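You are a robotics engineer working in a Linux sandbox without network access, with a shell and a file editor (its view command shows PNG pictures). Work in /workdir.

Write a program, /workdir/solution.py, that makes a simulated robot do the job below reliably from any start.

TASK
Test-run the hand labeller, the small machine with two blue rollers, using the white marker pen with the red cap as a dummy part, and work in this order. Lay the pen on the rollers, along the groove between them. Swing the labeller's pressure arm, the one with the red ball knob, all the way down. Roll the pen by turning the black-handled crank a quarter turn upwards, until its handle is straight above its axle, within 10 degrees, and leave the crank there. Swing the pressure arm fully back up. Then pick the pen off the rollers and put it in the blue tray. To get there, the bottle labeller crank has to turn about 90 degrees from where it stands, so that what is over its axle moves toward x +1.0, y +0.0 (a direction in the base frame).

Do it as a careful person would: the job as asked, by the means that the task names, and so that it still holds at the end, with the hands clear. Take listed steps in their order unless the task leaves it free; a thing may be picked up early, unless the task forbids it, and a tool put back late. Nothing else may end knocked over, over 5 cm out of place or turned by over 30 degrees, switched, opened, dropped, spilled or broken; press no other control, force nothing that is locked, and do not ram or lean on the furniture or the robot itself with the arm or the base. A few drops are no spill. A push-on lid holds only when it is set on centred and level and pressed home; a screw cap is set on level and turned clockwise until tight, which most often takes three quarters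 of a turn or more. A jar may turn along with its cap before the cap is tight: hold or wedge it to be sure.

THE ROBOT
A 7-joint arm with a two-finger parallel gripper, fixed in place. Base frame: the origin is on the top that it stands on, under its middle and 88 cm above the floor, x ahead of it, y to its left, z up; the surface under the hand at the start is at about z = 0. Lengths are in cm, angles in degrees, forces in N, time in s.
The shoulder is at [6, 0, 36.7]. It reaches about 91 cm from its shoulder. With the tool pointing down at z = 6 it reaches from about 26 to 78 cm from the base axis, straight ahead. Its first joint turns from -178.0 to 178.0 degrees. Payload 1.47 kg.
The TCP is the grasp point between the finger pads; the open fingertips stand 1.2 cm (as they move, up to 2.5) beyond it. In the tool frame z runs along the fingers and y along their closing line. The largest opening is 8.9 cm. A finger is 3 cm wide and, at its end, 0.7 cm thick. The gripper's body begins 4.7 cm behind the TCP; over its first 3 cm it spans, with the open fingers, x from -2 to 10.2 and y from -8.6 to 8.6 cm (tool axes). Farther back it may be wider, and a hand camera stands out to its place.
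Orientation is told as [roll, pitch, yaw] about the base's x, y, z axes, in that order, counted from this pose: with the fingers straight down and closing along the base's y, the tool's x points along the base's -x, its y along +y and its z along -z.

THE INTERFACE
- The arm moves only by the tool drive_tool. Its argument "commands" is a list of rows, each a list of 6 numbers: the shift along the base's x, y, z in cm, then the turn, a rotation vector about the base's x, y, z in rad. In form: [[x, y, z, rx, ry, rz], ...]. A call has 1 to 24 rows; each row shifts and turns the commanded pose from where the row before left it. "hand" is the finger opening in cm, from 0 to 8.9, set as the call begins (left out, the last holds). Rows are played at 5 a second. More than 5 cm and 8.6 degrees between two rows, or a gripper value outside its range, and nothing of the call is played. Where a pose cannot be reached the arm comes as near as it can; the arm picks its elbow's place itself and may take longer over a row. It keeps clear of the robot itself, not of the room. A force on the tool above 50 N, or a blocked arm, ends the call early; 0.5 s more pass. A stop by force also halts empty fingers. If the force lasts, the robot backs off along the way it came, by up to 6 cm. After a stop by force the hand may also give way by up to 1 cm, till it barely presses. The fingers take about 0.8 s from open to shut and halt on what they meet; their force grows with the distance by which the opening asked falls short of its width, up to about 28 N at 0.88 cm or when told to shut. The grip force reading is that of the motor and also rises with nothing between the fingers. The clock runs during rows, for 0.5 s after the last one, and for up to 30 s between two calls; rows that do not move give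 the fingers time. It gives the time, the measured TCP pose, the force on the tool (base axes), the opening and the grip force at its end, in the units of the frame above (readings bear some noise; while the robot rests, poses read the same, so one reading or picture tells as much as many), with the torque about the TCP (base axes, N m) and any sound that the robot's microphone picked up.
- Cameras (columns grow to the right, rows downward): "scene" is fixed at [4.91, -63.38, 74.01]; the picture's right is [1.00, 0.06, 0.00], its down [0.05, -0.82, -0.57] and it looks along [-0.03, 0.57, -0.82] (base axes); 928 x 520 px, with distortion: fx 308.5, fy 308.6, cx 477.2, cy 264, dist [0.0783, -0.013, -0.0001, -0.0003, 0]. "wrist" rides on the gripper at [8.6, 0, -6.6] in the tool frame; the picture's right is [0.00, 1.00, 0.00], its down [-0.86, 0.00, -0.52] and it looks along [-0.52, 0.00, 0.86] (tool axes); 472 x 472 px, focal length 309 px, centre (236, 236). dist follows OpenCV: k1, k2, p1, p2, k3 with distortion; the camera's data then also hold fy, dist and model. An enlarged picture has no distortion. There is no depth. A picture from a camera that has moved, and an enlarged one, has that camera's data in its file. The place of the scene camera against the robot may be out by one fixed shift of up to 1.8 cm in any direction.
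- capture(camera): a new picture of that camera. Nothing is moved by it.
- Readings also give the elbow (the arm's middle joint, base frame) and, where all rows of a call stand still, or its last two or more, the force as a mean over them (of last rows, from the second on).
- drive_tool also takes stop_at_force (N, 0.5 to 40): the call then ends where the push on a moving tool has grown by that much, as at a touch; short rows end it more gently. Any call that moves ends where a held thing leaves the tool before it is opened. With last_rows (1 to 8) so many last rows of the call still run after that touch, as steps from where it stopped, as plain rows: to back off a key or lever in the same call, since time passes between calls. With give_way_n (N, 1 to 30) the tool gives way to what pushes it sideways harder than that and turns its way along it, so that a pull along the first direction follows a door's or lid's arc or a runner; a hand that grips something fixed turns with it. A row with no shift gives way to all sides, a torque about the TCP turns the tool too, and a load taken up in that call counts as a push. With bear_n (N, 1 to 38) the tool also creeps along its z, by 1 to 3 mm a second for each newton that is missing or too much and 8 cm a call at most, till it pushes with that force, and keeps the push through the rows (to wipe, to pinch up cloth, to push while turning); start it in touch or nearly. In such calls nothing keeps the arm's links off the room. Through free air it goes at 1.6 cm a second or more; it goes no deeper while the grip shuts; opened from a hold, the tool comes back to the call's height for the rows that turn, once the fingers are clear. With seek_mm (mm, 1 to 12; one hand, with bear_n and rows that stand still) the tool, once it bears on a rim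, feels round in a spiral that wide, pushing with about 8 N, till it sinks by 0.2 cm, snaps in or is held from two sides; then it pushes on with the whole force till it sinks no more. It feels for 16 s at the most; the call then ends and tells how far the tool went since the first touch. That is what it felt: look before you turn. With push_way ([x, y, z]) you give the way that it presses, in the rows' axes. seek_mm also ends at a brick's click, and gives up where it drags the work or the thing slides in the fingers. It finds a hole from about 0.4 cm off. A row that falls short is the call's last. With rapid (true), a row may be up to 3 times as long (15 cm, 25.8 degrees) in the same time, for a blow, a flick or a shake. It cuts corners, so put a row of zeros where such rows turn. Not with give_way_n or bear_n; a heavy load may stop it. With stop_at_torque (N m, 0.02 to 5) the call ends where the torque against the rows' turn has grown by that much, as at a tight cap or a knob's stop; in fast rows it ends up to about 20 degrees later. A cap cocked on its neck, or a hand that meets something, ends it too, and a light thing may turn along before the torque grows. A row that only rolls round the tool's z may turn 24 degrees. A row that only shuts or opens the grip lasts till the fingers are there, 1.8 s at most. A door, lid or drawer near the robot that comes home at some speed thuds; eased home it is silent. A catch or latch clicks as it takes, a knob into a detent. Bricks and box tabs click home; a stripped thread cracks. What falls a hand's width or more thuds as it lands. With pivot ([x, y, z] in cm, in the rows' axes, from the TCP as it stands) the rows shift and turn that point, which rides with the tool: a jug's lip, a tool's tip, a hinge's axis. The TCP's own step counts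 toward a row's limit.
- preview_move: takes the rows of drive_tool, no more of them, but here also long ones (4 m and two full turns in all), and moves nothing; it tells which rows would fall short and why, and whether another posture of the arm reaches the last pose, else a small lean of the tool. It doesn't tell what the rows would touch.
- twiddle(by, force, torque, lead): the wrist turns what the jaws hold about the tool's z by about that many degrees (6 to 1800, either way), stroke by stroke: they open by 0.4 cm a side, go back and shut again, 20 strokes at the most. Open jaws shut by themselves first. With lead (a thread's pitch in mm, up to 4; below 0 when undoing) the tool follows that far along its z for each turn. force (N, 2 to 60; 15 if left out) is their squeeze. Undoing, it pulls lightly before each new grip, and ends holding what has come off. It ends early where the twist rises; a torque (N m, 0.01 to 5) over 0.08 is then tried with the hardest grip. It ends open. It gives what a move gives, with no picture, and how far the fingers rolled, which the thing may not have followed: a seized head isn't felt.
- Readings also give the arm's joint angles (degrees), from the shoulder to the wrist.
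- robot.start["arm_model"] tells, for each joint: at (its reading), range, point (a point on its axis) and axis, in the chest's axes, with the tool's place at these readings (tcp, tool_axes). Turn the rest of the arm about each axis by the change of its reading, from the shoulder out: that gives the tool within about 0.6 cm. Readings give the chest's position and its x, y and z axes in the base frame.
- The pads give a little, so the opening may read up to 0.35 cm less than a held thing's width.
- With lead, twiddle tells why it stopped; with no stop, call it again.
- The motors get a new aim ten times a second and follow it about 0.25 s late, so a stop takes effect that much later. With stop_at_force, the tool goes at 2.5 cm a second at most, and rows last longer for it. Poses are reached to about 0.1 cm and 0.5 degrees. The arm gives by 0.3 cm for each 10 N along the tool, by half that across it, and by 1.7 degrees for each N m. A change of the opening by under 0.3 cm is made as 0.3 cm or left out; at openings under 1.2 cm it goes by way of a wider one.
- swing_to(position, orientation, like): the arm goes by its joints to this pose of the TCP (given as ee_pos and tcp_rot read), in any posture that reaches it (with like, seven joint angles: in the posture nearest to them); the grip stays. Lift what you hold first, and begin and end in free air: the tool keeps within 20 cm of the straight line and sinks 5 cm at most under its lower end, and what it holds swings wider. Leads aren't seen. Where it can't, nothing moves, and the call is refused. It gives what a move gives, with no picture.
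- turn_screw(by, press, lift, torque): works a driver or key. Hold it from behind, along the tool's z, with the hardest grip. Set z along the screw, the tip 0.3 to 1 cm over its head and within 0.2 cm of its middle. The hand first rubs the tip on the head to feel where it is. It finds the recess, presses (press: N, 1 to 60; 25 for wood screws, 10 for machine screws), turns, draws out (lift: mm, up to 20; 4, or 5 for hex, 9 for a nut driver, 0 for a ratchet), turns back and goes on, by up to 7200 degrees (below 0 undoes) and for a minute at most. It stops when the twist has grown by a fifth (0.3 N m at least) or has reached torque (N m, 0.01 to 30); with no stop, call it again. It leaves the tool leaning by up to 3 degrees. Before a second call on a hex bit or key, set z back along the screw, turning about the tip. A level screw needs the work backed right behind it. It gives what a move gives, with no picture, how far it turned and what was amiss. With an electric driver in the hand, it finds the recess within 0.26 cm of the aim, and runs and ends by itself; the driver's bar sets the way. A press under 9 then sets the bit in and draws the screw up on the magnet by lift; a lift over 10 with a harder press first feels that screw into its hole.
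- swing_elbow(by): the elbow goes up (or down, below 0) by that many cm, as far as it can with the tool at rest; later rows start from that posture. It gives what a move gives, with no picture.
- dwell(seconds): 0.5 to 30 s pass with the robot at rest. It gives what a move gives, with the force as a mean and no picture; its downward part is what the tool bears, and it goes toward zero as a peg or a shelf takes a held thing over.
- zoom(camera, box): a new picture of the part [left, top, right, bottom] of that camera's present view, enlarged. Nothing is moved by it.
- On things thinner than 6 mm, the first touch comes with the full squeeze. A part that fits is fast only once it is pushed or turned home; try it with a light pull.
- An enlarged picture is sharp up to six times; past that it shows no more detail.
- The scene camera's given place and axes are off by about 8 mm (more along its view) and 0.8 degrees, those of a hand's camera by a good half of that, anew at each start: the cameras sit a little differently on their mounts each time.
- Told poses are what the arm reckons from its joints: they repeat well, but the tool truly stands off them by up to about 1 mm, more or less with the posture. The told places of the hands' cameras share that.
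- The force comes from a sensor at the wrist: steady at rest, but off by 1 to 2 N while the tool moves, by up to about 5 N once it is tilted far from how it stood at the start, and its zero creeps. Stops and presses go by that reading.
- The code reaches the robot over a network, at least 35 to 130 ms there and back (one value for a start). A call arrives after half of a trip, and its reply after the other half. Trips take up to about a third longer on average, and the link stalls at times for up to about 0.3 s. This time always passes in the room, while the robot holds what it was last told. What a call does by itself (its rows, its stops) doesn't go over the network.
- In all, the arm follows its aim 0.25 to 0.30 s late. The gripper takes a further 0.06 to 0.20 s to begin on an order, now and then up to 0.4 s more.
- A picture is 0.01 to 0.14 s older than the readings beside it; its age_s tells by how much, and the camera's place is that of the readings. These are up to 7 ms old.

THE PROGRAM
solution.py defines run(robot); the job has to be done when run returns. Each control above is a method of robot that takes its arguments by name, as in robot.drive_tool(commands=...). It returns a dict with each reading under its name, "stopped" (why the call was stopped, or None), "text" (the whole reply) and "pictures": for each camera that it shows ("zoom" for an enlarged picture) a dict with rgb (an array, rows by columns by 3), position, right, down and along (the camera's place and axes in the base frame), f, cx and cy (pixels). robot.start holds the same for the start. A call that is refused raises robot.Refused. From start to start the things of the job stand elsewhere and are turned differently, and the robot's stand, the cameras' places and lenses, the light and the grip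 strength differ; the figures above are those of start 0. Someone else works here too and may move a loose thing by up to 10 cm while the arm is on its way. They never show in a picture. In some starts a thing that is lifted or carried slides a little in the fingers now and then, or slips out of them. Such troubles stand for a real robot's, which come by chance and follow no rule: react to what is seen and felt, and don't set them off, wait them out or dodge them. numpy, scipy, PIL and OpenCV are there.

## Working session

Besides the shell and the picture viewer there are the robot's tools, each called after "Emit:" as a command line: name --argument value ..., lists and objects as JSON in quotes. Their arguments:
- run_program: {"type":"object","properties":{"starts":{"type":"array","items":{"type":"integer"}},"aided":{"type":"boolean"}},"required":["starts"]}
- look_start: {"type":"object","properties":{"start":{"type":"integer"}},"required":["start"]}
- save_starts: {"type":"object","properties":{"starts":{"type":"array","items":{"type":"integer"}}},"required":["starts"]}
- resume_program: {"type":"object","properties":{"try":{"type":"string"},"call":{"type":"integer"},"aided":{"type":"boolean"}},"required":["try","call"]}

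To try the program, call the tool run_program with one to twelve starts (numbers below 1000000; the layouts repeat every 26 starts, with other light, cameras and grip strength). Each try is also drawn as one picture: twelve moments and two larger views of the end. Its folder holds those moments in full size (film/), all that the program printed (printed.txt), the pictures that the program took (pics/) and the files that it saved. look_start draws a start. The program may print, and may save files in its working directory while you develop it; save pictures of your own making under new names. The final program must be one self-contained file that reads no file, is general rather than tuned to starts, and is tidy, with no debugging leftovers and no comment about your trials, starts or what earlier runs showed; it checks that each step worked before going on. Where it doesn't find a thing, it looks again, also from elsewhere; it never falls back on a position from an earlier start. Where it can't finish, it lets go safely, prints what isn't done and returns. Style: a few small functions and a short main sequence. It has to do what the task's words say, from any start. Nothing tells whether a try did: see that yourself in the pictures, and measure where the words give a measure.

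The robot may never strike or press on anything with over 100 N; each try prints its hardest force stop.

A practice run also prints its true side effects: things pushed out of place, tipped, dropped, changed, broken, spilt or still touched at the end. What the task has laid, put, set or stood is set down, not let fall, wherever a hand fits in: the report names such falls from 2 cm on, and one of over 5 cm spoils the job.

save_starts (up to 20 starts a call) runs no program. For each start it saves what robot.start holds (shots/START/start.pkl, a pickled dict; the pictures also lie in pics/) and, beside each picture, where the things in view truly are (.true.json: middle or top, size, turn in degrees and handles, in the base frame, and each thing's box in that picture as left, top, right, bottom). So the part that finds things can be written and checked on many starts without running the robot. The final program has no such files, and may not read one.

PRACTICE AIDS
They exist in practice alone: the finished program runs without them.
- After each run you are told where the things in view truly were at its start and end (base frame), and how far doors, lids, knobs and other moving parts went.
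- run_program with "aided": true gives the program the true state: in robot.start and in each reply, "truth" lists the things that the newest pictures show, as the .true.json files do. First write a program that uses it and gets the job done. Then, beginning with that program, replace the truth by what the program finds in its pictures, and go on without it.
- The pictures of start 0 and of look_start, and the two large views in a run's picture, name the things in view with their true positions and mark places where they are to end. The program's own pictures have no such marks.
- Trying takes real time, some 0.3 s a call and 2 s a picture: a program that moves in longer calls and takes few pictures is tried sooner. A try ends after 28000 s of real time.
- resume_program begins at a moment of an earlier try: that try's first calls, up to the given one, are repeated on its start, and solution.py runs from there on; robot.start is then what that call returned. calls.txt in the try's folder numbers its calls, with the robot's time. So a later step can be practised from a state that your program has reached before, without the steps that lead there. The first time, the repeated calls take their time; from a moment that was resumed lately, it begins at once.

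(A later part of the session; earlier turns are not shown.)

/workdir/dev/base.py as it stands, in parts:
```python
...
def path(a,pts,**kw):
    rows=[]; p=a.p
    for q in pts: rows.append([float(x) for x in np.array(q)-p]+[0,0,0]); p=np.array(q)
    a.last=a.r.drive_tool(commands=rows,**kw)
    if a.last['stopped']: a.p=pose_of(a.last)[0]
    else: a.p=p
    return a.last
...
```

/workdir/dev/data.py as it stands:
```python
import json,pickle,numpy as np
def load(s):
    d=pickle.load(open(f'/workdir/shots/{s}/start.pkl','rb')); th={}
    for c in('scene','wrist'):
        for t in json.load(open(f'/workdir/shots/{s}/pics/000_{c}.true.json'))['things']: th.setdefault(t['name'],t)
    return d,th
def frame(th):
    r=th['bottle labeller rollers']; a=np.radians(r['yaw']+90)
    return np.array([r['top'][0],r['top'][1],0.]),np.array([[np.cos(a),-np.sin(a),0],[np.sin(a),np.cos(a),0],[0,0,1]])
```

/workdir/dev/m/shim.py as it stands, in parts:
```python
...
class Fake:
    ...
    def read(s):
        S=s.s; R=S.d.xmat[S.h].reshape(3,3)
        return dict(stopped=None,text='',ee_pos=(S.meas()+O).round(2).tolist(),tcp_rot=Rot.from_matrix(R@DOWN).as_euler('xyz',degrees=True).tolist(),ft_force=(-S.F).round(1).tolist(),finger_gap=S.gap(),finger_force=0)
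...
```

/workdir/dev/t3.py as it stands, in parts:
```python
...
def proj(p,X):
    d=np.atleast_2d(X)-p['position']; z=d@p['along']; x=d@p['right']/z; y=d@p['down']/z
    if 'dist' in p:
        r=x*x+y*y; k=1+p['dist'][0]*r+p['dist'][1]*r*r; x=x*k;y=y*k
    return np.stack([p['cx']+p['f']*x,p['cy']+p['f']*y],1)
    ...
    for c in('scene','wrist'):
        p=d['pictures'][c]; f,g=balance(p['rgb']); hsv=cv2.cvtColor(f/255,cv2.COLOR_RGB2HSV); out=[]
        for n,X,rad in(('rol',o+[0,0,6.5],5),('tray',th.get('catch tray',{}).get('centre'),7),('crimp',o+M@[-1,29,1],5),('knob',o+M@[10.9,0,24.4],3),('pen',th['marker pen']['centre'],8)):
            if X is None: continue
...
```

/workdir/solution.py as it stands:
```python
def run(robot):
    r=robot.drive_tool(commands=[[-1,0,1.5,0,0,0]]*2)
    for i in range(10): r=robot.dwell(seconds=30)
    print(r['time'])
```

```bash
cd /workdir; ls runs/006_start0/pics runs/005_start0/pics runs/004_start0/pics runs/002_start1/pics | grep png | tr '\n' ' '; cat dev/mos.py; python - <<'E'
import cv2,glob,numpy as np
fs=sorted(glob.glob('runs/006_start0/pics/*.png'))[:8]
ims=[cv2.resize(cv2.imread(f),(472,472)) for f in fs]
while len(ims)<8: ims.append(ims[0]*0)
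print(fs)
cv2.imwrite('pics/m0.png',np.vstack([np.hstack(ims[:4]),np.hstack(ims[4:8])]))
E
cat runs/006_start0/pics/004_wrist.json; sed -n '/^def run/,$p' runs/008_start0/solution.py
```

```text
000_scene.png 000_wrist.png 000_scene.png 000_wrist.png 001_zoom.png 003_wrist.png 004_zoom.png 006_wrist.png 007_zoom.png 010_wrist.png 011_zoom.png 013_wrist.png 014_zoom.png 016_wrist.png 017_zoom.png 021_wrist.png 022_zoom.png 000_scene.png 000_wrist.png 004_zoom.png 005_zoom.png 007_zoom.png 008_zoom.png 010_zoom.png 011_zoom.png 014_zoom.png 015_zoom.png 000_scene.png 000_wrist.png 005_wrist.png 008_wrist.png 013_wrist.png 016_wrist.png 017_zoom.png 020_wrist.png 022_wrist.png 023_zoom.png import sys,glob
from PIL import Image
run=sys.argv[1]; kind=sys.argv[2] if len(sys.argv)>2 else 'wrist'
fs=sorted(glob.glob(f'/workdir/runs/{run}*/pics/*{kind}.png'))
if len(sys.argv)>3: fs=eval('fs['+sys.argv[3]+']')
sz=int(sys.argv[4]) if len(sys.argv)>4 else 360
n=min(len(fs),max(1,1500//sz)); ims=[Image.open(f) for f in fs]
h=int(sz*ims[0].height/ims[0].width)
W=Image.new('RGB',(sz*n,h*((len(fs)+n-1)//n)))
for i,im in enumerate(ims): W.paste(im.resize((sz,h),Image.LANCZOS),((i%n)*sz,(i//n)*h))
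W.save('/workdir/pics/m0.png'); print([f.split('/')[-1][:3] for f in fs])
['runs/006_start0/pics/000_scene.png', 'runs/006_start0/pics/000_wrist.png', 'runs/006_start0/pics/005_wrist.png', 'runs/006_start0/pics/008_wrist.png', 'runs/006_start0/pics/013_wrist.png', 'runs/006_start0/pics/016_wrist.png', 'runs/006_start0/pics/017_zoom.png', 'runs/006_start0/pics/020_wrist.png']
def run(robot):
    r=robot.dwell(seconds=0.5); robot.start.update(r)
    a=Arm(robot); R=tool(-90)
    a.go([48,-40,13],R); a.go([48,-40,30],R)
    R=tool(0,35); z=R[:,2]
    print(brief(a.go(knob(0)-8*z,R,hand=6)))
    show(robot,'preknob',ALL)
    print(brief(a.go(knob(0)-.4*z,R,step=1.5)))
    print(brief(robot.drive_tool(commands=[[0]*6],hand=0)))
    show(robot,'knob',ALL)
    for d in range(0,80,20):
        print(d+20,brief(path(a,[knob(d+k)-.4*z for k in(4,8,12,16,20)])))
    print(brief(path(a,[knob(d)-.4*z for d in range(81,93)],stop_at_force=10)))
    show(robot,'down',ALL)
    print(brief(robot.drive_tool(commands=[[0]*6],hand=6)))
    print(brief(a.go(a.p-8*z,R)))
    show(robot,'off',ALL)
    # crank
    h=np.array([0,-1.,0]); z=np.array([.64,0,-.77]); R=np.stack([h,np.cross(z,h),z],1)
    print(brief(a.go(crank(0)-16*z,R,hand=4.5)))
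    show(robot,'precrank',ALL)
    print(brief(a.go(crank(0)-1.0*z,R,step=2)))
    r=robot.drive_tool(commands=[[0]*6],hand=0); print(brief(r))
    print(brief(robot.drive_tool(commands=[[0]*6]*2,hand=r['finger_gap']+.35)))
    for d in range(0,90,30):
        print(d+30,brief(path(a,[crank(d+k)-1.0*z for k in(6,12,18,24,30)])))
        show(robot,'crank',ALL)
    print(brief(robot.drive_tool(commands=[[0]*6],hand=4.5)))
    print(brief(a.go(a.p-10*z,R)))
    show(robot,'crankoff',ALL)
    R=tool(0,35); z=R[:,2]
    print(brief(a.go(knob(85)-8*z,R,hand=6)))
    print(brief(a.go(knob(85)-.4*z,R,step=1.5)))
    print(brief(robot.drive_tool(commands=[[0]*6],hand=0)))
    for d in range(85,5,-20):
        print(d-20,brief(path(a,[knob(d-k)-.4*z for k in(4,8,12,16,20)])))
    print(brief(path(a,[knob(d)-.4*z for d in range(4,-8,-1)],stop_at_force=10)))
    print(brief(robot.drive_tool(commands=[[0]*6],hand=6)))
    print(brief(a.go(a.p-8*z,R)))
    show(robot,'up',ALL)
    a.go([48,-40,30],tool(-90),hand=2.4); a.go([48,-40,13]); a.go([57,-40,12])
    show(robot,'end',ALL)cat: runs/006_start0/pics/004_wrist.json: No such file or directory
```

View /workdir/pics/m0.png

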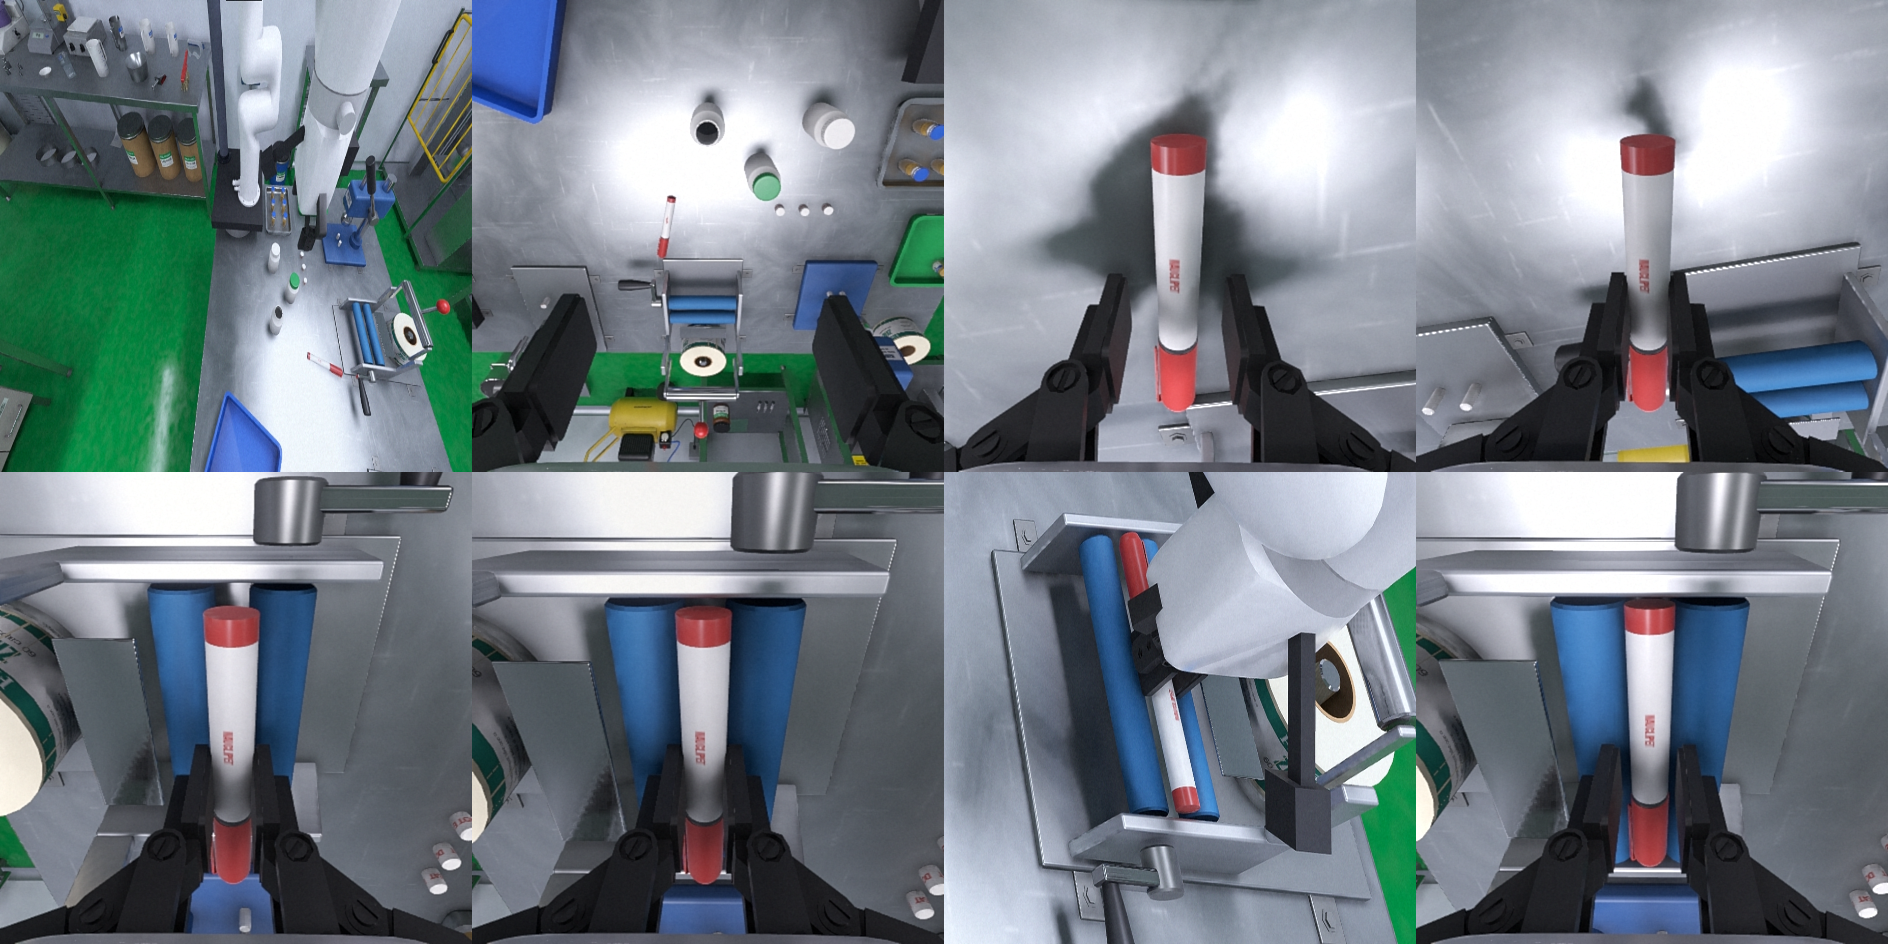

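```bash
cd /workdir; mkdir -p src; cat > src/a_head.py <<'E'
"""Test-run of the hand labeller with the marker pen as a dummy part.

The labeller's frame lies on the bench under the middle of the rollers: u points to the
machine's back, v along the rollers away from the crank, z up. Units are cm, degrees and N.
"""
from collections import namedtuple

import cv2
import numpy as np
from scipy.optimize import least_squares
from scipy.spatial.transform import Rotation

U, V, UP = np.eye(3)

SHOULDER = np.array([6.0, 0.0, 36.7])
ARM_SPAN, HAND_LENGTH, WRIST_OFFSET = 64.9, 24.7, 7.6
CAMERA = np.array([8.6, 0.0, -6.6])
FINGERTIP, PAD_HALF_WIDTH = 2.48, 1.5
HUB_RADIUS, HUB_HEIGHT = 35.0, 45.0

ROLLER_U, ROLLER_Z, ROLLER_RADIUS, ROLLER_END = 2.07, 6.0, 1.33, 6.8
GROOVE = np.array([0.0, 0.0, 6.78])
LEVER_PIVOT, LEVER_KNOB = np.array([7.2, 0.0, 13.4]), np.array([3.7, 0.0, 11.0])
KNOB_RADIUS, LEVER_UP, LEVER_DOWN = 1.3, 0.0, 85.0
CRANK_AXLE, CRANK_HANDLE = np.array([-2.07, -14.5, 6.0]), np.array([-4.5, 0.0, 0.0])
PEN_RADIUS, PEN_END, CAP_START, PLUG_END = 0.87, 6.75, 2.25, -5.75
TRAY_HALF, TRAY_RIM = np.array([11.0, 8.5]), 5.0

RED, ROLLER_BLUE, TRAY_BLUE = (-12, 12), (200, 214), (215, 232)

Pen = namedtuple("Pen", "centre axis")


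class Trouble(Exception):
    """A step cannot go on."""


class Dropped(Trouble):
    """The pen has left the fingers."""


# ---------------------------------------------------------------- geometry

def turn(axis, degrees):
    return Rotation.from_rotvec(np.radians(degrees) * np.asarray(axis)).as_matrix()


def wrap(degrees):
    return (degrees + 180) % 360 - 180


def bearing(vector):
    return np.degrees(np.arctan2(vector[1], vector[0]))


def unit(vector):
    return vector / np.linalg.norm(vector, axis=-1, keepdims=True)


def tool(heading, lean=0.0):
    """Fingers down, the camera's side towards `heading`, the fingers leaning to that side."""
    return turn(UP, heading) @ turn(V, -lean) @ np.diag([1.0, -1.0, -1.0])


def reachable(position, axes, margin=1.5):
    wrist = position - HAND_LENGTH * axes[:, 2] - SHOULDER
    across = np.linalg.norm(np.cross(wrist, axes[:, 2])) - WRIST_OFFSET
    return np.hypot(wrist @ axes[:, 2], across) < ARM_SPAN - margin


def leaned_out(axes, target, offset):
    """The pose that has the tool's point `offset` at `target`, leaned outward as reach demands."""
    hinge = unit(np.cross(target - SHOULDER, UP))
    for degrees in range(0, 46, 3):
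        leaned = turn(hinge, degrees) @ axes
        if reachable(target - leaned @ offset, leaned):
            return target - leaned @ offset, leaned
    raise Trouble("the place is out of reach")


def viewpoint(target, axes, distance):
    """The pose from which the wrist camera sees `target` well clear of the fingers."""
    return leaned_out(axes, target, CAMERA + distance * np.array([-0.4, 0.0, 0.92]))


def to_polar(position, axes):
    """A pose as radius, azimuth, height, spin against the radius, and swing out of plumb."""
    hinge = np.cross(-UP, axes[:, 2])
    swing = hinge / np.sinc(np.arccos(np.clip(-axes[2, 2], -1, 1)) / np.pi)
    heading = bearing(Rotation.from_rotvec(-swing).apply(axes[:, 0]))
    out = position - SHOULDER
    return np.r_[np.hypot(*out[:2]), bearing(out), position[2], wrap(heading - bearing(out)), swing]


def from_polar(polar):
    radius, azimuth, height, spin = polar[:4]
    position = turn(UP, azimuth) @ [radius, 0, height] + SHOULDER * [1, 1, 0]
    return position, Rotation.from_rotvec(polar[4:]).as_matrix() @ tool(azimuth + spin)


class Frame:
    """A place on the bench with a yaw."""

    def __init__(self, x, y, yaw):
        self.origin, self.yaw, self.axes = np.array([x, y, 0.0]), yaw, turn(UP, yaw)

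    def point(self, local):
        return self.origin + np.asarray(local) @ self.axes.T

    def local(self, point):
        return (point - self.origin) @ self.axes


def knob_at(angle):
    return LEVER_PIVOT + turn(V, -angle) @ LEVER_KNOB


def handle_at(angle):
    return CRANK_AXLE + turn(V, angle) @ CRANK_HANDLE


E
cat > src/b_vision.py <<'E'
# ---------------------------------------------------------------- pictures

class View:
    """A white-balanced picture and its camera, corrected by `mount` (shift, then turn)."""

    def __init__(self, picture, mount=np.zeros(6)):
        self.told = np.array(picture["position"]), np.stack(
            [picture["right"], picture["down"], picture["along"]], axis=1)
        self.focal, self.middle = picture["f"], np.array([picture["cx"], picture["cy"]]) - 0.5
        self.lens = picture.get("dist", np.zeros(2))[:2]
        self.remount(mount)
        rgb = cv2.GaussianBlur(picture["rgb"].astype(np.float32) / 255, (0, 0), 0.6)
        high, low = rgb.max(axis=2), rgb.min(axis=2)
        grey = rgb[(high - low < 0.3 * high) & (high > 0.2) & (high < 0.96)]
        if len(grey) > 500:
            rgb /= np.median(grey / grey.mean(axis=1, keepdims=True), axis=0)
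        self.hue, self.saturation, self.value = cv2.split(cv2.cvtColor(rgb, cv2.COLOR_RGB2HSV))

    def remount(self, mount):
        position, axes = self.told
        self.position = position + axes @ mount[:3]
        self.axes = axes @ Rotation.from_rotvec(mount[3:], degrees=True).as_matrix()

    def mask(self, colour):
        hue_fits = (self.hue - colour[0]) % 360 < colour[1] - colour[0]
        return (hue_fits & (self.saturation > 0.33) & (self.value > 0.1)).astype(np.uint8)

    def rays(self, pixels):
        flat = (pixels - self.middle) / self.focal
        return unit(np.c_[flat, np.ones(len(flat))] @ self.axes.T)

    def sample(self, image, points):
        """The image's values where the points show, NaN where they are out of view."""
        local = (points - self.position) @ self.axes
        flat = local[..., :2] / np.maximum(local[..., 2:], 0.01)
        square = (flat ** 2).sum(axis=-1, keepdims=True)
        bent = flat * (1 + self.lens[0] * square + self.lens[1] * square ** 2)
        column, row = np.moveaxis(np.rint(bent * self.focal + self.middle), -1, 0)
        seen = (square[..., 0] < 4.5) & (column >= 0) & (row >= 0)
        seen &= (column < image.shape[1]) & (row < image.shape[0])
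        values = np.full(seen.shape, np.nan)
        values[seen] = image[row[seen].astype(int), column[seen].astype(int)]
        return values

    def outline(self, colour, near, radius):
        """Pixels on the edge of that colour, within `radius` of the point `near`."""
        mask = cv2.morphologyEx(self.mask(colour), cv2.MORPH_OPEN, np.ones((3, 3), np.uint8))
        contours, _ = cv2.findContours(mask, cv2.RETR_EXTERNAL, cv2.CHAIN_APPROX_NONE)
        pixels = np.concatenate([np.zeros((0, 1, 2)), *contours])[:, 0]
        inside = ((pixels > 1) & (pixels < np.array(mask.shape[::-1]) - 2)).all(axis=1)
        away = np.linalg.norm(np.cross(self.rays(pixels), near - self.position), axis=1)
        return pixels[inside & (away < radius)]


def grid(xs, ys, z):
    return np.stack(np.meshgrid(xs, ys, [z], indexing="ij"), axis=-1).reshape(-1, 3)


def patches(view, colour, height, smallest, largest):
    """Middles of the patches of that colour and area (cm2) on a level plane round the robot."""
    cell, line = 0.4, np.arange(-100, 100, 0.4)
    plane = view.sample(view.mask(colour), grid(line + SHOULDER[0], line, height)) > 0
    plane = cv2.morphologyEx(plane.reshape(len(line), -1).astype(np.uint8), cv2.MORPH_CLOSE,
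                             np.ones((5, 5), np.uint8))
    _, _, stats, middles = cv2.connectedComponentsWithStats(plane)
    return [middle[::-1] * cell + line[0] + SHOULDER[:2]
            for area, middle in zip(stats[1:, cv2.CC_STAT_AREA] * cell ** 2, middles[1:])
            if smallest < area < largest]


def best_match(view, marks, around, span, step, yaws):
    """The score and frame at which the marks (image, points, weight) agree best with the view."""
    line = np.arange(-span, span + step / 2, step)
    places = grid(around[0] + line, around[1] + line, 0)
    scores = np.zeros((len(yaws), len(places)))
    for row, yaw in zip(scores, yaws):
        for image, points, weight in marks:
            values = view.sample(image, places[:, None] + points @ turn(UP, yaw).T)
            row += weight * np.nan_to_num(values).mean(axis=1)
    best_yaw, best_place = np.unravel_index(scores.argmax(), scores.shape)
    return scores.max(), Frame(*places[best_place, :2], yaws[best_yaw])


def soft(mask, sigma=1.0):
    return cv2.GaussianBlur(mask.astype(np.float32), (0, 0), sigma)


def halo(mask, pixels):
    """1 on the mask, fading within some pixels of it."""
    return np.exp(-(cv2.distanceTransform(1 - mask, cv2.DIST_L2, 3) / pixels) ** 2)


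def roller_marks(view):
    blue, along = soft(view.mask(ROLLER_BLUE)), np.linspace(-6, 6, 7)
    rollers = grid([-2.5, -1.7, 1.7, 2.5], along, ROLLER_Z + 0.3)
    around = np.r_[grid([-2, 2], [-8.5, 8.5], ROLLER_Z), grid([-5.5, 5.5], [-4, 0, 4], ROLLER_Z)]
    return [(blue, rollers, 1.0), (blue, around, -1.0), (blue, grid([0], along, ROLLER_Z), -0.1)]


def spot_labeller(view):
    """Rough frames of a pair of blue rollers with a red knob behind it, the likeliest first."""
    marks = roller_marks(view) + [(halo(view.mask(RED), 4), knob_at(LEVER_UP)[None], 0.5)]
    found = [best_match(view, marks, middle, 4, 0.8, np.arange(0, 360, 4))
             for middle in patches(view, ROLLER_BLUE, ROLLER_Z, 25, 260)]
    print("labeller scores", [round(s, 2) for s, _ in found])  # DBG
    return [frame for score, frame in sorted(found, key=lambda f: -f[0]) if score > 1.02]


def spot_tray(view, least=0.6):
    """Frames of blue rectangles of the tray's size, the likeliest first."""
    blue = soft(view.mask(TRAY_BLUE), 2)
    inside = grid(np.linspace(-10, 10, 7), np.linspace(-7.5, 7.5, 5), TRAY_RIM)
    around = np.r_[grid([-13.5, 13.5], [-8, -4, 0, 4, 8], TRAY_RIM),
                   grid([-10, -5, 0, 5, 10], [-11, 11], TRAY_RIM)]
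    marks = [(blue, inside, 1.0), (blue, around, -1.0)]
    found = [best_match(view, marks, middle, 7, 0.7, np.arange(0, 180, 5))
             for middle in patches(view, TRAY_BLUE, TRAY_RIM, 150, 800)]
    print("tray scores", [round(s, 2) for s, _ in found])  # DBG
    return [frame for score, frame in sorted(found, key=lambda f: -f[0]) if score > least]


def spot_pen(view, height=PEN_RADIUS):
    """Level pens at that height, told by the red cap and the red plug, the likeliest first."""
    red = view.mask(RED)
    beside = np.r_[grid([-6, -3, 0, 3, 6], [-2.5, 2.5], height), grid([-8.5, -4, 1, 8.5], [0], height)]
    marks = [(soft(red), grid(np.linspace(2.7, 6.3, 5), [-0.4, 0.4], height), 1.0),
             (soft(red), beside, -2.0), (halo(red, 1.5), grid([-6.25], [0], height), 0.5)]
    found = [best_match(view, marks, middle, 6, 0.4, np.arange(0, 360, 4))
             for middle in patches(view, RED, height, 3, 30)]
    print("pen scores", [round(s, 2) for s, _ in found])  # DBG
    return [Pen(frame.point(height * UP), frame.axes[:, 0])
            for score, frame in sorted(found, key=lambda f: -f[0]) if score > 1.05]


def miss_cylinder(view, rays, start, end, radius):
    """How far each ray passes outside the cylinder's outline; below 0 where it hits."""
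    axis, offset = unit(end - start), view.position - (start + end) / 2
    cosine = rays @ axis
    across = rays - cosine[:, None] * axis
    sine = np.linalg.norm(across, axis=1)
    sideways = np.abs(np.cross(across, axis) @ offset) / sine
    lengthways = np.abs(offset @ axis - cosine * (across @ offset) / sine ** 2)
    chord = np.sqrt(np.maximum(radius ** 2 - sideways ** 2, 0))
    beyond = (lengthways - np.linalg.norm(end - start) / 2) * sine - np.abs(cosine) * chord
    return np.maximum(sideways - radius, beyond)


def fit_edges(misses, spread):
    """Offsets of about `spread` that bring the edges onto a model, and the share that fits."""
    def residuals(x, scale):
        miss = misses(x * spread) / scale
        return np.r_[miss / np.sqrt(1 + miss ** 2), x]

    x = np.zeros(len(spread))
    for scale in (0.6, 0.25, 0.1):
        x = least_squares(residuals, x, args=(scale,), diff_step=None, max_nfev=25).x
    left = np.abs(misses(x * spread))
    return x * spread, (left < 0.15).sum() / max(len(left), 100)


def fit_labeller(views, frame):
    """The labeller's frame and the wrist camera's mounting error from views of the rollers."""
    edges = [view.outline(ROLLER_BLUE, frame.point(GROOVE), 9) for view in views]

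    def moved(x):
        return Frame(*(frame.origin[:2] + x[:2]), frame.yaw + x[2])

    def misses(x):
        rollers = [moved(x).point(grid([u], [-ROLLER_END - x[3], ROLLER_END + x[3]], ROLLER_Z))
                   for u in (-ROLLER_U, ROLLER_U)]
        result = []
        for view, pixels in zip(views, edges):
            view.remount(x[5:])
            rays = view.rays(pixels)
            result.append(np.minimum(*[miss_cylinder(view, rays, *ends, ROLLER_RADIUS + x[4])
                                       for ends in rollers]))
        return np.concatenate(result)

    x, share = fit_edges(misses, np.r_[2, 2, 5, 0.03, 0.03, [0.3] * 3, [0.2] * 3])
    print("fit labeller", moved(x).origin.round(2), round(moved(x).yaw, 2), x[3:].round(2), round(share, 2))  # DBG
    return (moved(x), x[5:]) if share > 0.55 else (None, None)


def fit_pen(view, pen, level_spread=0.5):
    """The pen near a guess, from the outlines of its cap and plug; None if it isn't there."""
    edges = [view.rays(view.outline(RED, pen.centre + along * pen.axis, radius))
             for along, radius in ((4.5, 4.0), (-6.25, 2.8))]
    side = unit(np.cross(UP, pen.axis))

    def moved(x):
        return Pen(pen.centre + x[:3], unit(pen.axis + x[3] * side + x[4] * UP))

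    def misses(x):
        centre, axis = moved(x)
        return np.concatenate([
            miss_cylinder(view, rays, centre + start * axis, centre + end * axis, PEN_RADIUS)
            for rays, (start, end) in zip(edges, ((CAP_START, PEN_END), (-PEN_END, PLUG_END)))])

    if min(map(len, edges)) < 15:
        return None
    x, share = fit_edges(misses, np.array([1, 1, level_spread, 0.2, level_spread / 5]))
    print("fit pen", moved(x).centre.round(2), moved(x).axis.round(3), round(share, 2))  # DBG
    return moved(x) if share > 0.5 else None


def lever_angle(view, labeller):
    """The pressure arm's angle, from where the red knob shows on its arc; None if unseen."""
    angles = np.arange(LEVER_UP - 10, LEVER_DOWN + 10, 0.5)
    knobs = labeller.point([knob_at(angle) for angle in angles])
    rays = view.rays(view.outline(RED, labeller.point(knob_at(LEVER_DOWN / 2)), 11))
    misses = np.linalg.norm(np.cross(rays[:, None], knobs - view.position), axis=2) - KNOB_RADIUS
    votes = np.exp(-(misses / 0.2) ** 2).sum(axis=0)
    girth = 2 * np.pi * KNOB_RADIUS * view.focal / np.linalg.norm(knobs - view.position, axis=1)
    print("lever", angles[votes.argmax()], round((votes / girth).max(), 2))  # DBG
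    return angles[votes.argmax()] if (votes / girth).max() > 0.3 else None


def crank_angle(view, labeller):
    """The crank's angle above level, from where its black handle shows; None if unseen."""
    angles = np.arange(-30, 130, 1.0)
    grips = np.array([handle_at(angle) + grid([0], [-1, 0, 1, 2], 0) for angle in angles])
    shade = view.sample(view.value, labeller.point(grips)).mean(axis=1) / np.median(view.value)
    dark = angles[shade < 0.45]
    print("crank", dark[[0, -1]] if len(dark) else None, len(dark), np.round(shade[::10], 2))  # DBG
    return np.median(dark) if len(dark) > 10 else None


E
cat > dev/t4.py <<'E'
import sys,time,io,contextlib; sys.path.insert(0,'dev')
from data import load,frame
exec(open('src/a_head.py').read()+open('src/b_vision.py').read())
for s in range(26):
    d,th=load(s); o,M=frame(th)
    for c in('scene','wrist'):
        v=View(d['pictures'][c]); out=[]; t=time.time(); b=io.StringIO()
        with contextlib.redirect_stdout(b):
            L=spot_labeller(v); T=spot_tray(v); P=spot_pen(v)
        sc=[l.split('scores')[1] for l in b.getvalue().splitlines()]
        out.append('L'+sc[0]+str([(round(np.linalg.norm(f.origin-o),1).item(),int(wrap(f.yaw-bearing(M[:,0])))) for f in L]))
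        tc=np.array(th.get('catch tray',{}).get('centre',[0,0,0]))
        out.append('T'+sc[1]+str([round(np.linalg.norm((f.origin-tc)[:2]),1).item() for f in T]))
        pc=np.array(th['marker pen']['centre'])
        out.append('P'+sc[2]+str([(round(np.linalg.norm(f.centre-pc),1).item(),int(wrap(bearing(f.axis)-th['marker pen']['yaw']))) for f in P]))
        print(s,c[0],' '.join(out).replace('np.float64',''),'%.1fs'%(time.time()-t))
E
python dev/t4.py
```

```text
0 s L [(0.24), (1.48)][(2.2, 0)] T [(0.56), (0.48)][] P [(0.89), (1.47), (1.0)][(1.8, -3)] 0.9s
0 w L [(1.4)][(0.9, 0)] T [(0.45), (0.52)][] P [(1.46)][(0.5, 0)] 0.4s
1 s L [(1.5)][(0.5, 0)] T [(0.83), (0.66)][0.3, 77.6] P [(1.49), (0.99)][(0.6, 1)] 0.6s
1 w L [(1.41)][(1.3, 0)] T [(0.64), (0.35)][72.2] P [(1.34)][(0.8, 1)] 0.4s
2 s L [(1.11)][(2.1, 6)] T [(0.63), (0.78)][1.6, 91.4] P [(0.85)][] 0.4s
2 w L [(0.99)][] T [(0.66)][97.3] P [(1.46)][(0.6, -3)] 0.3s
3 s L [(1.45)][(0.6, 0)] T [(1.0), (0.71)][1.2, 69.9] P [(1.45), (0.97)][(1.2, 3)] 0.6s
3 w L [(1.49), (0.41)][(1.4, 0)] T [(0.67)][71.7] P [(1.5)][(0.6, 3)] 0.4s
4 s L [(0.31), (1.5)][(0.4, 0)] T [(1.0), (0.7)][0.2, 71.4] P [(0.94), (1.49), (1.0)][(0.1, 3)] 0.8s
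4 w L [(1.31)][(1.7, 8)] T [(1.0)][0.4] P [(1.45)][(1.1, -1)] 0.3s
5 s L [(1.4)][(1.8, 0)] T [(0.83)][1.1] P [(1.48)][(1.5, -3)] 0.3s
5 w L [(1.4)][(0.9, 4)] T [(0.44), (0.64)][65.0] P [(1.49)][(0.4, -3)] 0.4s
6 s L [(0.52), (1.0)][] T [(1.0), (0.71)][2.5, 77.4] P [(1.48)][(2.0, -2)] 0.4s
6 w L [(0.87)][] T [(0.6), (0.56), (0.46)][2.8] P [(1.49)][(0.3, 2)] 0.4s
7 s L [(0.35), (1.43)][(1.7, 0)] T [(1.0), (0.65)][1.6, 60.3] P [(1.41), (0.99)][(1.7, -1)] 0.6s
7 w L [(1.47), (0.4)][(0.8, 0)] T [(0.66)][60.2] P [(1.5)][(0.5, 2)] 0.4s
8 s L [(1.29)][(3.7, -3)] T [(0.97), (0.73)][2.7, 66.5] P [(1.44)][(2.9, 0)] 0.4s
8 w L [(0.94)][] T [(0.95), (0.7)][0.7, 66.2] P [(1.49)][(0.4, -4)] 0.4s
9 s L [(0.6), (0.29), (1.5)][(0.7, 0)] T [(0.85), (0.68)][1.1, 79.0] P [(1.48), (0.98)][(0.4, 0)] 0.7s
9 w L [(1.13)][(0.3, -4)] T [(1.0)][0.6] P [(0.99)][] 0.3s
10 s L [(0.37), (1.43), (0.39)][(1.1, 0)] T [(0.56), (0.64)][67.9] P [(1.4), (0.98)][(0.5, 0)] 0.7s
10 w L [(1.35)][(0.0, 8)] T [(0.49)][] P [][] 0.2s
11 s L [(0.38), (1.5)][(0.7, 0)] T [(1.0), (0.67)][0.6, 67.5] P [(1.43), (0.99)][(0.8, 0)] 0.6s
11 w L [(0.69)][] T [(0.8), (0.61)][2.2, 66.4] P [(1.49)][(0.5, 0)] 0.4s
12 s L [(0.41), (1.49)][(4.1, 0)] T [(0.56)][] P [(0.95), (0.97)][] 0.6s
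12 w L [(1.5)][(1.1, 0)] T [(0.55)][] P [(1.5), (0.84)][(0.6, 3)] 0.5s
13 s L [(0.38), (1.5)][(2.3, 0)] T [(1.0), (0.74), (0.66), (0.68)][1.3, 59.8, 86.3, 86.1] P [(0.5), (1.48), (1.5)][(49.7, -22), (1.6, 2)] 1.0s
13 w L [(0.9)][] T [(1.0)][0.7] P [(1.47)][(0.5, -2)] 0.4s
14 s L [(0.42), (1.42)][(2.1, 0)] T [(0.51), (0.42)][] P [(0.93), (1.46), (0.98)][(1.8, 0)] 0.8s
14 w L [(0.99)][] T [(0.39)][] P [(1.5)][(0.3, -4)] 0.4s
15 s L [(0.56), (0.34), (1.49)][(1.4, 0)] T [(0.6), (0.66)][84.3] P [(1.46), (0.97)][(1.8, -2)] 0.7s
15 w L [(1.49)][(0.1, 0)] T [(0.55)][] P [(1.0), (0.97)][] 0.5s
16 s L [(1.4)][(0.4, 1)] T [(1.0)][1.5] P [(1.5)][(0.8, 1)] 0.3s
16 w L [(1.46)][(0.3, 1)] T [][] P [(1.49)][(0.2, 1)] 0.3s
17 s L [(1.46)][(1.1, 0)] T [(1.0)][0.8] P [(1.42), (1.0)][(1.2, 4)] 0.5s
17 w L [(1.41)][(0.4, 0)] T [(0.76), (0.64), (0.39)][3.2, 56.8] P [(1.49)][(0.6, 0)] 0.4s
18 s L [(1.49)][(1.4, 0)] T [(1.0), (0.65)][0.8, 74.3] P [(0.9), (0.93)][] 0.6s
18 w L [(0.9)][] T [(0.43)][] P [(1.49)][(0.6, 0)] 0.3s
19 s L [(0.55), (1.34)][(1.4, 3)] T [(0.97), (0.65), (0.52)][1.4, 72.0] P [(1.46)][(0.8, 1)] 0.5s
19 w L [(0.67)][] T [(1.0)][1.2] P [(1.49)][(0.6, 1)] 0.3s
20 s L [(0.57), (0.37), (1.49)][(2.6, 0)] T [(0.65)][59.0] P [(1.45), (0.95)][(2.0, -2)] 0.6s
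20 w L [(1.39)][(1.0, 8)] T [(0.56)][] P [(0.99)][] 0.3s
21 s L [(0.52), (1.0)][] T [(1.0), (0.7)][0.8, 84.2] P [(0.82), (1.42)][(1.0, -1)] 0.6s
21 w L [(0.8)][] T [(0.79)][0.6] P [(1.44)][(0.9, -1)] 0.3s
22 s L [(0.28), (1.4)][(2.2, 0)] T [(0.83), (0.71), (0.5)][1.3, 77.3] P [(1.43), (0.93)][(1.3, 2)] 0.7s
22 w L [(0.81)][] T [(0.41)][] P [][] 0.2s
23 s L [(1.4)][(2.4, 0)] T [(1.0), (0.41)][0.9] P [(1.39), (0.84)][(1.6, -2)] 0.6s
23 w L [(1.5)][(0.5, 0)] T [(0.57)][] P [(1.3)][(0.9, 2)] 0.3s
24 s L [(0.69), (0.71), (1.48)][(1.9, 0)] T [(0.94)][1.5] P [(1.5), (1.0), (0.96)][(1.4, -4)] 0.8s
24 w L [(0.64)][] T [][] P [(1.5), (1.13)][(1.4, 4), (78.8, 28)] 0.5s
25 s L [(0.3), (1.41)][(1.5, 0)] T [(1.0), (0.48)][0.7] P [(0.94), (1.44), (0.98), (1.04)][(1.0, 1)] 1.0s
25 w L [(1.4), (0.38)][(0.8, 0)] T [(0.64)][65.9] P [(1.49)][(0.4, 1)] 0.4s
```

```bash
cd /workdir; cat > dev/t5.py <<'E'
import sys; sys.path.insert(0,'dev')
from data import load,frame
exec(open('src/a_head.py').read()+open('src/b_vision.py').read())
d,th=load(13); o,M=frame(th)
v=View(d['pictures']['scene']); print([(p.centre,(p.centre-o)@M) for p in spot_pen(v)],[f.origin for f in spot_tray(v)])
E
python dev/t5.py
```

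```text
pen scores [np.float64(0.5), np.float64(1.48), np.float64(1.5)]
tray scores [np.float64(1.0), np.float64(0.74), np.float64(0.66), np.float64(0.68)]
[(array([ 88.41904762, -27.38285714,   0.87      ]), array([31.41904762, 12.61714286,  0.87      ])), (array([ 42.0962963 , -42.88888889,   0.87      ]), array([-14.9037037 ,  -2.88888889,   0.87      ]))] [array([ 21.19154519, -57.13644315,   0.        ]), array([ 57.97775551, -10.96312625,   0.        ]), array([74.91444444,  9.47481481,  0.        ]), array([73.91712474,  9.98012685,  0.        ])]
```

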